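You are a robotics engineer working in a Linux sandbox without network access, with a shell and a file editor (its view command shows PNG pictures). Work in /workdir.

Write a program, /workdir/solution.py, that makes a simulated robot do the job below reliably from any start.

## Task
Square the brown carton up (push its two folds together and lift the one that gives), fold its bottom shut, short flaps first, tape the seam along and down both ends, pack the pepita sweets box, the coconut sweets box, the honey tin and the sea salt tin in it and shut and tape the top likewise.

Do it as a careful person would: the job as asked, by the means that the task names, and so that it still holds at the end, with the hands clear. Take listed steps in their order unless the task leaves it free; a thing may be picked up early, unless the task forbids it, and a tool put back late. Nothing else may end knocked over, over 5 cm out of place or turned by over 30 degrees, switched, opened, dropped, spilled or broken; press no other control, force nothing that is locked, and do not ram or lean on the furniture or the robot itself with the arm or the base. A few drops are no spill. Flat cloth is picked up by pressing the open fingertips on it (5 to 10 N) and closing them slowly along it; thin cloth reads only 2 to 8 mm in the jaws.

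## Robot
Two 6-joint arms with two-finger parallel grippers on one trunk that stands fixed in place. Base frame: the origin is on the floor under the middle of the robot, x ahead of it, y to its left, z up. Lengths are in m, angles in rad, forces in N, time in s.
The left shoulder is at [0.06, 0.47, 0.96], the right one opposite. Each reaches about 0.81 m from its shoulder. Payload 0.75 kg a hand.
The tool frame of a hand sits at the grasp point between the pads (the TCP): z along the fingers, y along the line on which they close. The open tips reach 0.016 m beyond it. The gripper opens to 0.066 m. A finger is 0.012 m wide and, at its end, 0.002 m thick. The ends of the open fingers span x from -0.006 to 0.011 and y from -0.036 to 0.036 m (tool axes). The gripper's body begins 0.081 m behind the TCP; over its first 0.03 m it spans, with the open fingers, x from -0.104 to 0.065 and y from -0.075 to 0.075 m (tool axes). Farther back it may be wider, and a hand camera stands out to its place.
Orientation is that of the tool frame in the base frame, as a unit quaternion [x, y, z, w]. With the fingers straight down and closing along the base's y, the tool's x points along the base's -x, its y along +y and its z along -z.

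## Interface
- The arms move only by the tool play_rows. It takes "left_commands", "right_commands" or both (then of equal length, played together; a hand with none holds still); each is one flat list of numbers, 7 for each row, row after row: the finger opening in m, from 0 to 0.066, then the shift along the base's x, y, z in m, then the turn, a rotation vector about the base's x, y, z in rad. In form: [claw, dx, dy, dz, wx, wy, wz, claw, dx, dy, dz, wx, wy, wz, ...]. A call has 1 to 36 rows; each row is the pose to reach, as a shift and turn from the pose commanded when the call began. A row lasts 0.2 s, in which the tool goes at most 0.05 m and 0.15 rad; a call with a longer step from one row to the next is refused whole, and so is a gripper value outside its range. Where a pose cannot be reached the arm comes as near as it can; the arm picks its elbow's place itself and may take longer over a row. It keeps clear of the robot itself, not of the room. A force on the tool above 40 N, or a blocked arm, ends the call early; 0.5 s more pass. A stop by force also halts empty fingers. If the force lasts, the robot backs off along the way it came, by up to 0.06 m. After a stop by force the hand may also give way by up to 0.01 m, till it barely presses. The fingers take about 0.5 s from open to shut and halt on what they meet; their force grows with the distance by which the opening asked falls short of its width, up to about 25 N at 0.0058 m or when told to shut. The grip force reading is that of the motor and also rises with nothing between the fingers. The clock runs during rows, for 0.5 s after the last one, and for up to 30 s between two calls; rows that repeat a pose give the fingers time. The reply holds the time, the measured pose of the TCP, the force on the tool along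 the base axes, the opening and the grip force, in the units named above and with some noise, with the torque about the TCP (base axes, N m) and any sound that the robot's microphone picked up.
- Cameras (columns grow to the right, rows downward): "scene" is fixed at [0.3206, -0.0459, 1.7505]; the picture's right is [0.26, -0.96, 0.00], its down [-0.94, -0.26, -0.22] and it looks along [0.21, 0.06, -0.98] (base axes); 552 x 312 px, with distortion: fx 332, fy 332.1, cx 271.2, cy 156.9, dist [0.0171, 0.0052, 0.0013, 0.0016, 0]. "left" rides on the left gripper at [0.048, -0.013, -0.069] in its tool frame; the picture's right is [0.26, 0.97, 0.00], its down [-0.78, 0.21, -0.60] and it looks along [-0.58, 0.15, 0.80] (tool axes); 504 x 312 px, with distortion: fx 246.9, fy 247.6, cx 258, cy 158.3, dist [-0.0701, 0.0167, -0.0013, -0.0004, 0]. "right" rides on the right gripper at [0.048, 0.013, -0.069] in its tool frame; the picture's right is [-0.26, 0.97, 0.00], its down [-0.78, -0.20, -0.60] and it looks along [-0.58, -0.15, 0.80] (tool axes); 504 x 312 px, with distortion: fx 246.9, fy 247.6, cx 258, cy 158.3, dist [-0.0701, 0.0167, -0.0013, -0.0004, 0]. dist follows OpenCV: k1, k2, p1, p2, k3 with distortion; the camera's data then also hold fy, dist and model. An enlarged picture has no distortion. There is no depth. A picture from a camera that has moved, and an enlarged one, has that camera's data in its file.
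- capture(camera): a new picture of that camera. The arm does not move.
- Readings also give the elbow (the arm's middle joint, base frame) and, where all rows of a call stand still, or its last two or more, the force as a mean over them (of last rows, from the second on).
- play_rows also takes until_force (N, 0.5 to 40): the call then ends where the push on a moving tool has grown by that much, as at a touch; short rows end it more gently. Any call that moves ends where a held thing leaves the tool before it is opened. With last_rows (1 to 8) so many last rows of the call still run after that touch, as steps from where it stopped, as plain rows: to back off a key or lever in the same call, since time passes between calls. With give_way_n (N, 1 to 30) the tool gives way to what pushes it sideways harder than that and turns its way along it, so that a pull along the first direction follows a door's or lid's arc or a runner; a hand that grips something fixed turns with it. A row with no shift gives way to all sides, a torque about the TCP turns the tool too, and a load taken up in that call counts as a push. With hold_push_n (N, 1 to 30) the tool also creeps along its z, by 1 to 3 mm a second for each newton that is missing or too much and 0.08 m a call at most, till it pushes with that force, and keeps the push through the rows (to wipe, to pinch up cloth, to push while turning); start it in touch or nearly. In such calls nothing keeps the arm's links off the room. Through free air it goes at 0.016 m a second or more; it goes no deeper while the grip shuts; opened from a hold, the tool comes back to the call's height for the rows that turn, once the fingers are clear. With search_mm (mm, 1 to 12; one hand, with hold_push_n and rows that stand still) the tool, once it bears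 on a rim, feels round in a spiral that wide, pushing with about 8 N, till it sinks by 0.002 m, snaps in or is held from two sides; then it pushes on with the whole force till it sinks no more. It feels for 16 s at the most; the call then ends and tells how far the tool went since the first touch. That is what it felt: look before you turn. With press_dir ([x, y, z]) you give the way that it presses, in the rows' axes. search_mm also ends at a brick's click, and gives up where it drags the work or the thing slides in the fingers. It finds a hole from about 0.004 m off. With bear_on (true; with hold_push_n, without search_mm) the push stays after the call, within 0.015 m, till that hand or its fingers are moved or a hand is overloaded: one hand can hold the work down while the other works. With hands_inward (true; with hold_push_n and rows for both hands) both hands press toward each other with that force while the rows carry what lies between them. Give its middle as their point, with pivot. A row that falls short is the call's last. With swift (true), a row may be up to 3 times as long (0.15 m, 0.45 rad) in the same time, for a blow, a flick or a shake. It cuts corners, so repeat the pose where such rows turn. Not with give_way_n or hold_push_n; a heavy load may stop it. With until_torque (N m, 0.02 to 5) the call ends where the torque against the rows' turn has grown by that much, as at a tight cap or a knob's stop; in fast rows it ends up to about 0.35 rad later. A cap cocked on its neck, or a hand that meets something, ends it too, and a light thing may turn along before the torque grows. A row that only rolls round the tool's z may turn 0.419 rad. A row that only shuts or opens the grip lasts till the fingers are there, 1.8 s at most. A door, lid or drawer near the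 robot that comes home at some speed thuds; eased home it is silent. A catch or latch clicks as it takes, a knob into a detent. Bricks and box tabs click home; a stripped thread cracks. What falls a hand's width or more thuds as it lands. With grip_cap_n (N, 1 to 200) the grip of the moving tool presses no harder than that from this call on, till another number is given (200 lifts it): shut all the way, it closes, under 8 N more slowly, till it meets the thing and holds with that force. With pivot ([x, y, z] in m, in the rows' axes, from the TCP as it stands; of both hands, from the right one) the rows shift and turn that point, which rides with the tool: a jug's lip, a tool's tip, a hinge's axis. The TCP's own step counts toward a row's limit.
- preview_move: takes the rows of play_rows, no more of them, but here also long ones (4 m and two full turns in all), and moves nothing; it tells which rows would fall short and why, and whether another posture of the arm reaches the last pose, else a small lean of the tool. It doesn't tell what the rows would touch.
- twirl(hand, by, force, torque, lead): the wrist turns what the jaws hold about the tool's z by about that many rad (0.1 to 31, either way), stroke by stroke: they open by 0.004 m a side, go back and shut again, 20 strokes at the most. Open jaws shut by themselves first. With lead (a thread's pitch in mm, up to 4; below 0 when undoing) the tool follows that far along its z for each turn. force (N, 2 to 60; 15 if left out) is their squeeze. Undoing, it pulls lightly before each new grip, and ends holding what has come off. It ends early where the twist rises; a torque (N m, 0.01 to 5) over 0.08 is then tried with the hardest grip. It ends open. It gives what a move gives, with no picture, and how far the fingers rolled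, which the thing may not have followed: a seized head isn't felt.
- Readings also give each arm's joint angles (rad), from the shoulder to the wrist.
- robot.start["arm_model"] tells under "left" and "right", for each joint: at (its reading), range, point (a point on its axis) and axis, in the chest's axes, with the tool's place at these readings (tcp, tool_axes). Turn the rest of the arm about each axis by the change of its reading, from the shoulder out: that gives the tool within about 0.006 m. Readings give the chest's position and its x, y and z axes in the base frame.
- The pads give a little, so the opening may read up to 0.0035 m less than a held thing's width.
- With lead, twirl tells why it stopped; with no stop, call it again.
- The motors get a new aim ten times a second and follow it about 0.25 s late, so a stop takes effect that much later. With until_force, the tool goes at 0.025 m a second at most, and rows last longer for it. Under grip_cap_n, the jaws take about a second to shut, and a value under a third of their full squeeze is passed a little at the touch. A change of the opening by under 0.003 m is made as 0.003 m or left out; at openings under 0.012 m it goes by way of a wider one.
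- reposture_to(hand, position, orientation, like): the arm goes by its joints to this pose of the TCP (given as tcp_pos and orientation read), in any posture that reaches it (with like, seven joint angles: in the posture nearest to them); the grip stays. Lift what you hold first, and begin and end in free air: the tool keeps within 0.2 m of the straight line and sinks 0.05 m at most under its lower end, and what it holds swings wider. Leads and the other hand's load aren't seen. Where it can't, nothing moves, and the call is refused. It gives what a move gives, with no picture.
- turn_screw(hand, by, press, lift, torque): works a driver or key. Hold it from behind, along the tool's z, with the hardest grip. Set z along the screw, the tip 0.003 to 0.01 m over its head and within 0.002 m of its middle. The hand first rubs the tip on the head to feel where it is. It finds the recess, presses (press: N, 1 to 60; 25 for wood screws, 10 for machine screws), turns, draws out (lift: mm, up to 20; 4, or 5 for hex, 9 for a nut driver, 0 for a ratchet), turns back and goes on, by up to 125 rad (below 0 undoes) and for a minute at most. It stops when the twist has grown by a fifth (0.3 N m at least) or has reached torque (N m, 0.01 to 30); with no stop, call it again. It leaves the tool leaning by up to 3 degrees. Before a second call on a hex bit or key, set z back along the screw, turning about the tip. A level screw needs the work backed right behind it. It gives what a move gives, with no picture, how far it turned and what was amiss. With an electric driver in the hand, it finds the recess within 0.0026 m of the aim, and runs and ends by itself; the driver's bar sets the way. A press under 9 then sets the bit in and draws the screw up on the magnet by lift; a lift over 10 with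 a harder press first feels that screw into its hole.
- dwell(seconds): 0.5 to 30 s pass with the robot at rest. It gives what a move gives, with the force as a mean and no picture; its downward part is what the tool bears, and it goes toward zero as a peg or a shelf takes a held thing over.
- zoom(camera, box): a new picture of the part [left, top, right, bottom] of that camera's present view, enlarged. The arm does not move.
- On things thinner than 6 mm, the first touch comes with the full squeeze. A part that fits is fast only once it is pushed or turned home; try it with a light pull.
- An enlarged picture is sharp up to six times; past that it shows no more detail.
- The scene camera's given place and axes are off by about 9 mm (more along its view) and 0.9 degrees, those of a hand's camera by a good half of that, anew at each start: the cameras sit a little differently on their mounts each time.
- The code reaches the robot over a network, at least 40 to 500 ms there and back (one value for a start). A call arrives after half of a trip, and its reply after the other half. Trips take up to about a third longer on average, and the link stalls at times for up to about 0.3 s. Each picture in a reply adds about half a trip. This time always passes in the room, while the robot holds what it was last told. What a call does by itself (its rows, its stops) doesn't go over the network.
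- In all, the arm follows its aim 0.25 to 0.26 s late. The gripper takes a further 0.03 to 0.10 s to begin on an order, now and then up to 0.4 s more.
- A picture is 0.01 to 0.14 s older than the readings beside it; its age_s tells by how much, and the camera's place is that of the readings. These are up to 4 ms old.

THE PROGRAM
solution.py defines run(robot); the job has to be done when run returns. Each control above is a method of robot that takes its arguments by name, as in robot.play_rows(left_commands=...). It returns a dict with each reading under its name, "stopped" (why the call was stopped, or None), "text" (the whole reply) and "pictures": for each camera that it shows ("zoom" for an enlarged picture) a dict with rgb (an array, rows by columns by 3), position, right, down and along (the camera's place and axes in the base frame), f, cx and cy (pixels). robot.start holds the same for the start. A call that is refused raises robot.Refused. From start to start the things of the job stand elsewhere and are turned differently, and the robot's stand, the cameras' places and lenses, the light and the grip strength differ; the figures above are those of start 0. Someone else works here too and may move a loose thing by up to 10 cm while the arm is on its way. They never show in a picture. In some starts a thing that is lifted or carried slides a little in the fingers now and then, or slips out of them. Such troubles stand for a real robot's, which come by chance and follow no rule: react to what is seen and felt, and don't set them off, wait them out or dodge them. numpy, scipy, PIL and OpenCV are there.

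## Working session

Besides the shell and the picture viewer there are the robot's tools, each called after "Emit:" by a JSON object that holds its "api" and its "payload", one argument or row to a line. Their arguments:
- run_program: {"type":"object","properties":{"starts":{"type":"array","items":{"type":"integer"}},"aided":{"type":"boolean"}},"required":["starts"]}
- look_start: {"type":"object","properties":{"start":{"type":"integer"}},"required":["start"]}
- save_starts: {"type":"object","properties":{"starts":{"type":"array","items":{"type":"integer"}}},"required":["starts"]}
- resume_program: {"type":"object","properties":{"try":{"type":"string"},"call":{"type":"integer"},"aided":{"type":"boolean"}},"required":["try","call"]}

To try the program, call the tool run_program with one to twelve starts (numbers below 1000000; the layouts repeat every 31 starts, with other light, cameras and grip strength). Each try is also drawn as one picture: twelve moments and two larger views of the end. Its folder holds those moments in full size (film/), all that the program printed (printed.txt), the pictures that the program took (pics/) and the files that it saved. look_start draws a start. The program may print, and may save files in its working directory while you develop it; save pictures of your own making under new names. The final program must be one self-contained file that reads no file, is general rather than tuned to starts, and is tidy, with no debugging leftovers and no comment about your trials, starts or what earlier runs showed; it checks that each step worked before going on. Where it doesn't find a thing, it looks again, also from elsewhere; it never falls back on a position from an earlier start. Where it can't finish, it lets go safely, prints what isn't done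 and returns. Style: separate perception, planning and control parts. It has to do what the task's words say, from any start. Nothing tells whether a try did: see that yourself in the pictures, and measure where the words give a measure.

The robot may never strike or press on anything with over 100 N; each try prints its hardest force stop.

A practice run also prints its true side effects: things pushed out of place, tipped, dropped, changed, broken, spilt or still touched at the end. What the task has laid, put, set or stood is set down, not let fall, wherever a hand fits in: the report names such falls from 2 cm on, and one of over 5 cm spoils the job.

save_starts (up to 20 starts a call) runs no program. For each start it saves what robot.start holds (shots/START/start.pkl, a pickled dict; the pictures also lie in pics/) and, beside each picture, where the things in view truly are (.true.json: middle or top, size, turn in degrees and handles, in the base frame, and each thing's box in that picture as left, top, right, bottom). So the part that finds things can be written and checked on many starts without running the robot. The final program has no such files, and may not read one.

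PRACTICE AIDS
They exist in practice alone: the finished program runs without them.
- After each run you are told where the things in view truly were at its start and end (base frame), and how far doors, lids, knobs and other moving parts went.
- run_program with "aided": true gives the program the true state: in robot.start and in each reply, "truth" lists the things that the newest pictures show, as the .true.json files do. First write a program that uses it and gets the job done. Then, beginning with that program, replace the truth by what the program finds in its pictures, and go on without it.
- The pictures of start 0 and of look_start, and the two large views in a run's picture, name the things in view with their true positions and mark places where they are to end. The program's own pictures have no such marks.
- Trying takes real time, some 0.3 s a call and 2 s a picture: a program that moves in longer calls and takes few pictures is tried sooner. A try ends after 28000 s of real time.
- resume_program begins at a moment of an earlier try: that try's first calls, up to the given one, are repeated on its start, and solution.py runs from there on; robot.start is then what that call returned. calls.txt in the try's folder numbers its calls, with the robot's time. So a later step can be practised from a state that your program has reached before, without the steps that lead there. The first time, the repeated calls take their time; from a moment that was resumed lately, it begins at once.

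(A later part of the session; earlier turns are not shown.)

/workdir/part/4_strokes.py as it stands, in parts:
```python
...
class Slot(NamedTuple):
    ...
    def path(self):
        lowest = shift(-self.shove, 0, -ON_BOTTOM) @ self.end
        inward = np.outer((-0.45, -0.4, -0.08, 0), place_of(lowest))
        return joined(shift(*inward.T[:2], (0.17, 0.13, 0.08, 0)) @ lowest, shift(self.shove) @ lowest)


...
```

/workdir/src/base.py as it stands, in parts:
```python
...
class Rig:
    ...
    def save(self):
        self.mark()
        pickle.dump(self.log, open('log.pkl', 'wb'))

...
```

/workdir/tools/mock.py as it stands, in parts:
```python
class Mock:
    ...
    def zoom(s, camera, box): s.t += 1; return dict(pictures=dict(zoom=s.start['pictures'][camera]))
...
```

```bash
cd /workdir
python3 - <<'EOF'
from PIL import Image, ImageDraw
import glob, os
runs=['106_start34','106_start38','106_start42','106_start74','104_start40','104_start47']
out=Image.new('RGB',(1600,6*250))
for i,r in enumerate(runs):
    im=Image.open(f'runs/{r}/film.png').convert('RGB')
    out.paste(im.crop((0,600,1280,1000)).resize((800,250)),(0,i*250))
    out.paste(im.crop((640,200,1280,400)).resize((400,125)),(800,i*250))
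    out.paste(im.crop((0,400,640,600)).resize((400,125)),(800,i*250+125))
    fs=sorted(glob.glob(f'runs/{r}/pics/*zoom.png'),key=lambda f:int(os.path.basename(f).split('_')[0]))
    out.paste(Image.open(fs[-6]).convert('RGB').resize((400,250)),(1200,i*250))
    ImageDraw.Draw(out).text((4,i*250+2),r,fill=(255,255,0))
out.save('/tmp/ends.png')
EOF
```

```text
(no output)
```

View /tmp/ends.png

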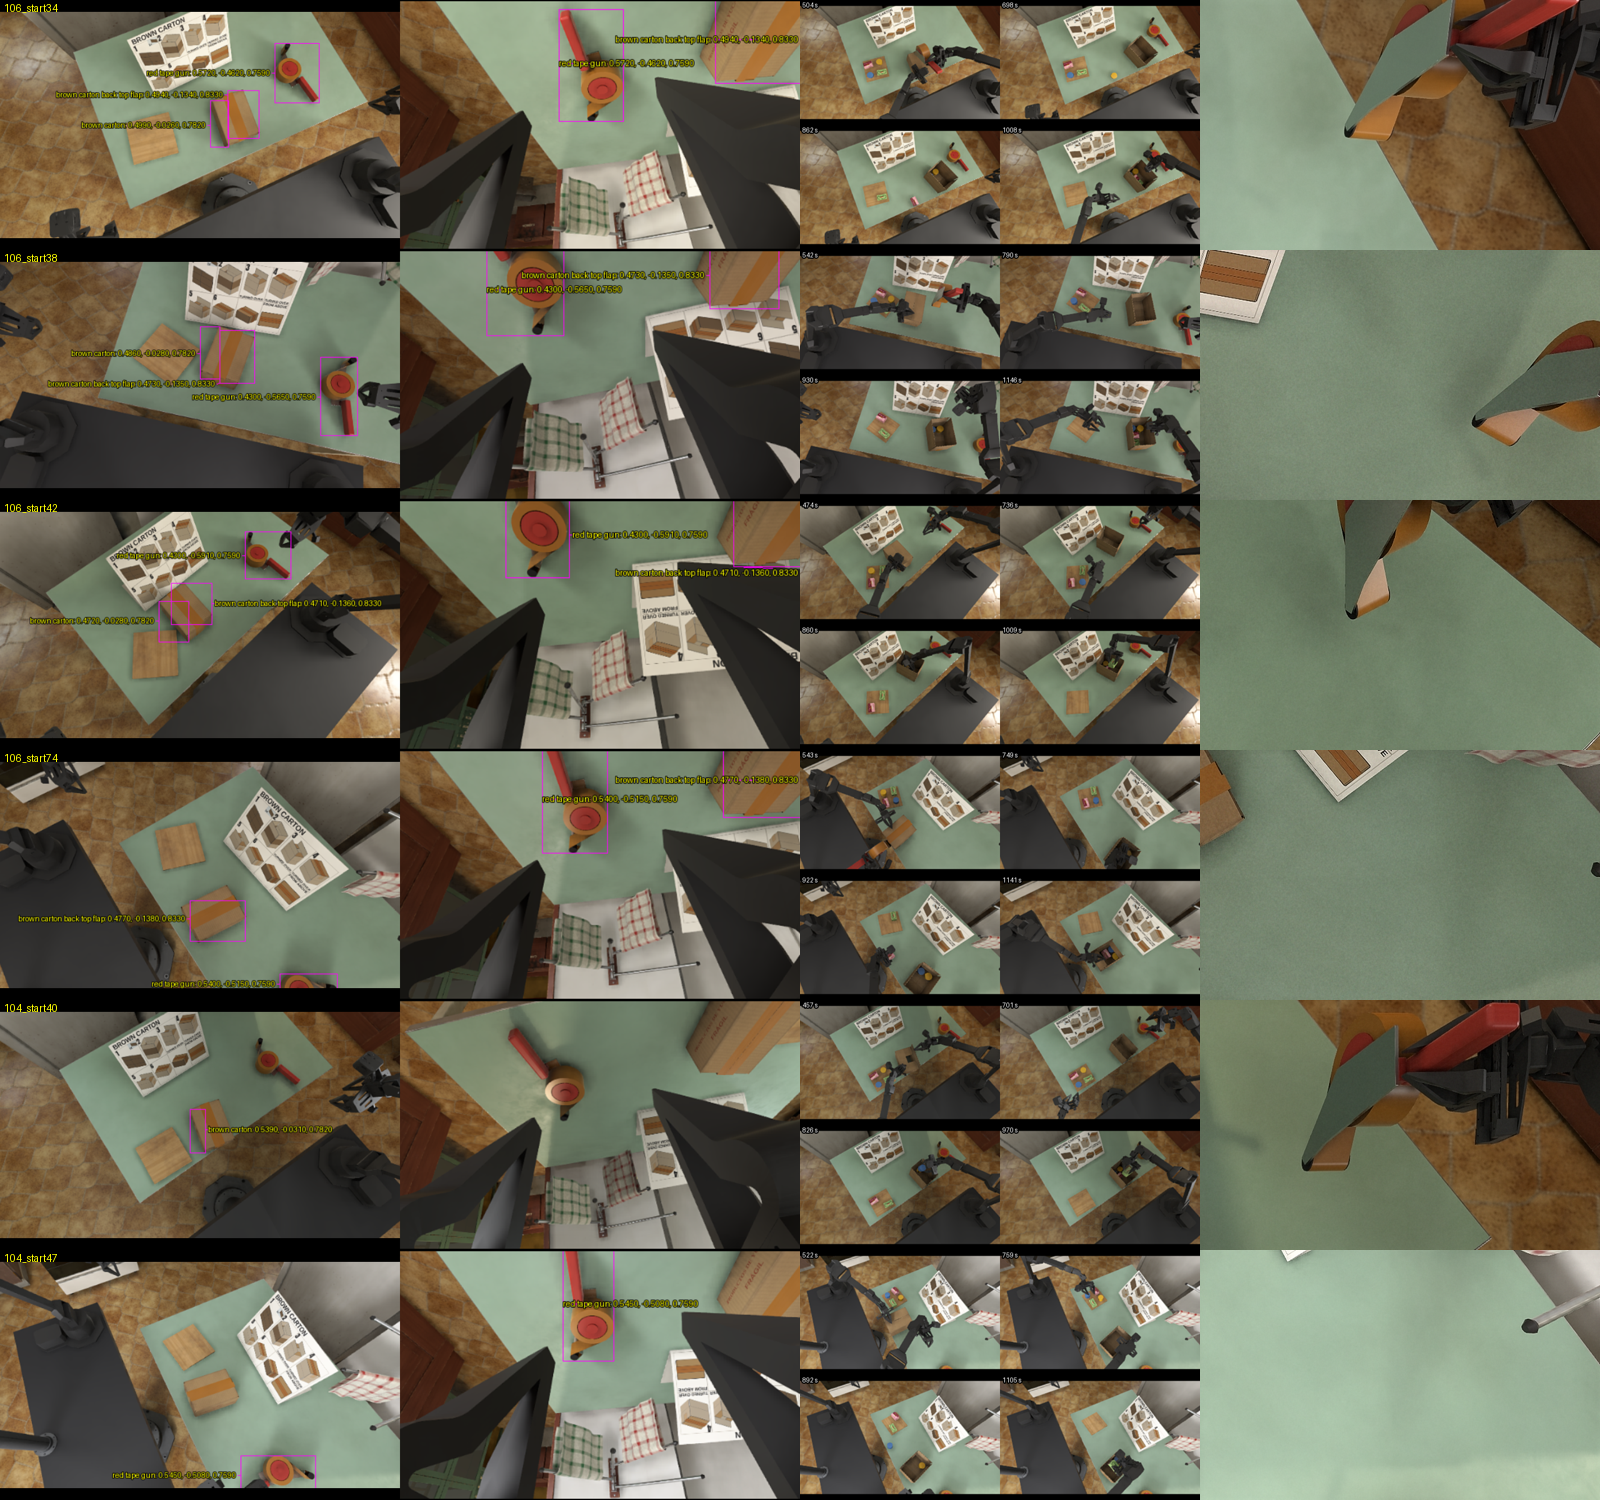

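```bash
cd /workdir; cmp solution.py runs/106_start74/solution.py && echo same; grep -n -i -E "truth|# dev|DEV\b|open\(|pickle|start [0-9]|trial|debug|TODO" solution.py | head; grep -n "print(" solution.py; grep -n "Refused" solution.py; grep -n "^import\|^from" solution.py; sed -n '/    def sees_tape/,/^$/p' solution.py
python3 - <<'EOF'
from PIL import Image, ImageDraw
import glob, os
runs=['106_start34','106_start38','106_start42','106_start74']
out=Image.new('RGB',(1600,4*250))
for i,r in enumerate(runs):
    num=lambda f:int(os.path.basename(f).split('_')[0])
    fs=sorted(glob.glob(f'runs/{r}/pics/*.png'),key=num)
    L=[f for f in fs if 'left' in f][-1]; k=fs.index(L)
    for j,f in enumerate([L]+fs[k+1:k+4]):
        m=Image.open(f).convert('RGB').resize((400,250)); ImageDraw.Draw(m).text((3,3),r+' '+os.path.basename(f),fill=(255,255,0)); out.paste(m,(400*j,250*i))
out.save('/tmp/ends.png')
EOF
```

```text
same
2183:                print(f'Setback: {setback}')
2277:                print(f'Setback: {setback}')
2483:            print(f'Setback with the tape gun in hand: {setback}')
2517:            print(f'Setback: {setback}')
2701:            print(f'Done: {steps.pop(0)[0]}')
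2703:        print('Not done: ' + '; '.join(step[0] for step in steps) if steps else 'The carton is packed and taped shut.')
1745:        except self.robot.Refused as refusal:
8:import contextlib
9:import itertools
10:import math
11:from typing import NamedTuple
13:import cv2
14:import numpy as np
15:from scipy import sparse
16:from scipy.optimize import least_squares, minimize
17:from scipy.sparse.csgraph import dijkstra
18:from scipy.spatial.transform import Rotation
    def sees_tape(self, carton):
        bare = bare_spots(carton, self.screened(self.views_of(place_of(carton.pose), 0.14, SIDES), 'carton'))
        return bare < 2
```

View /tmp/ends.png

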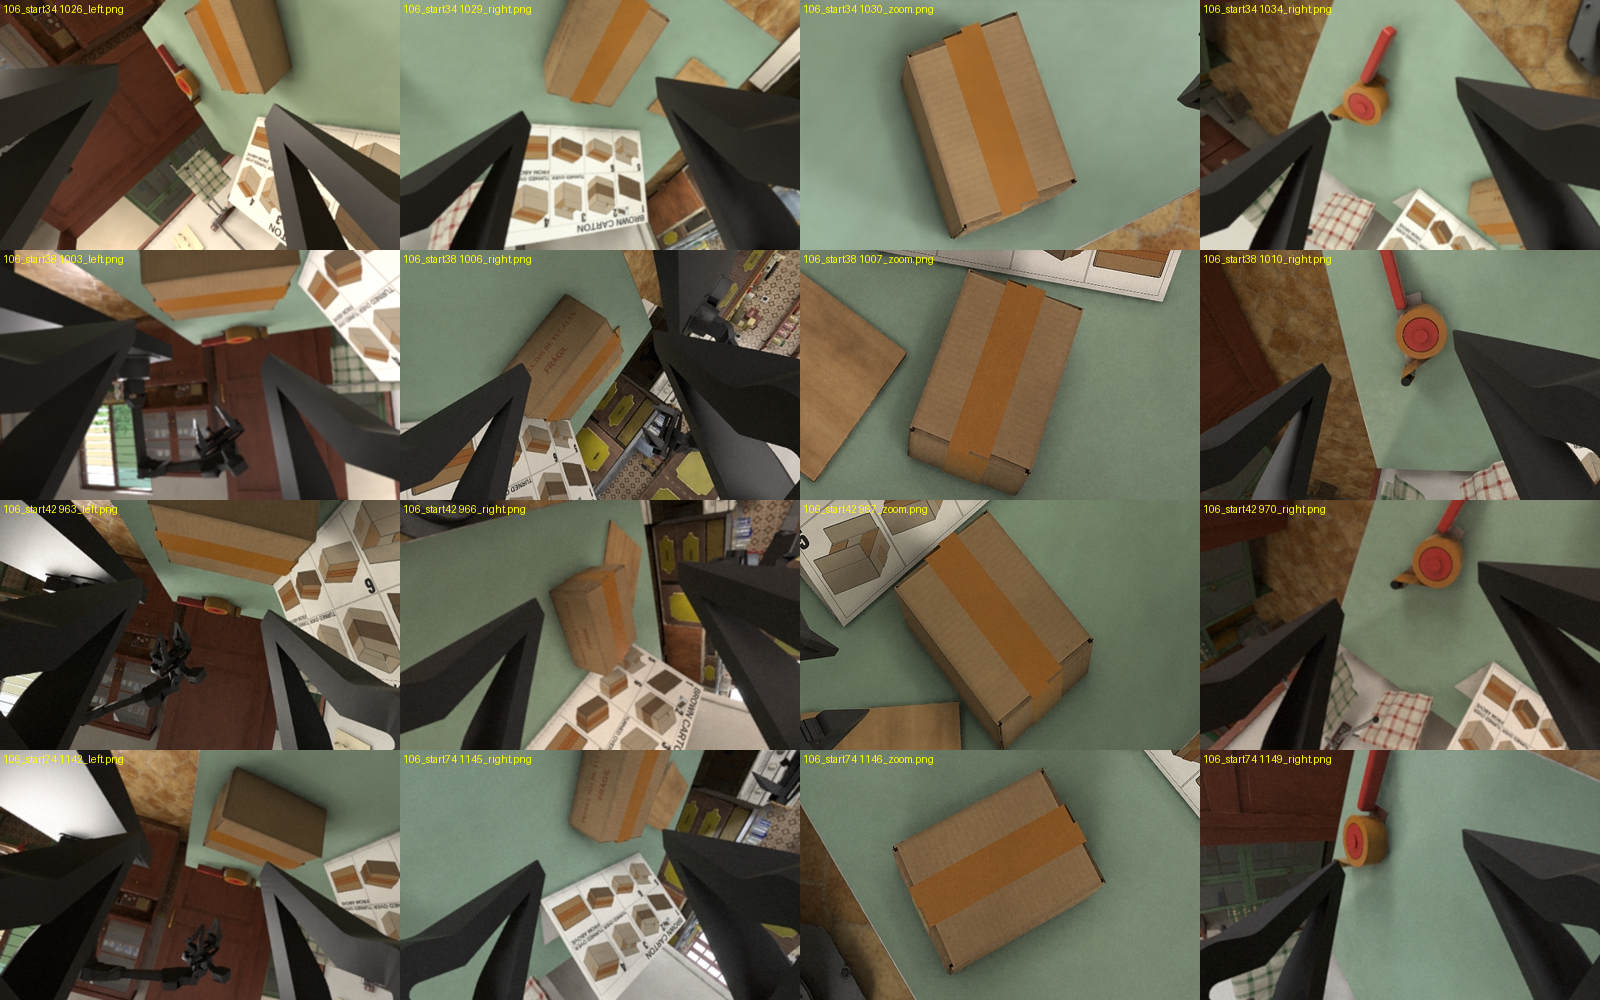

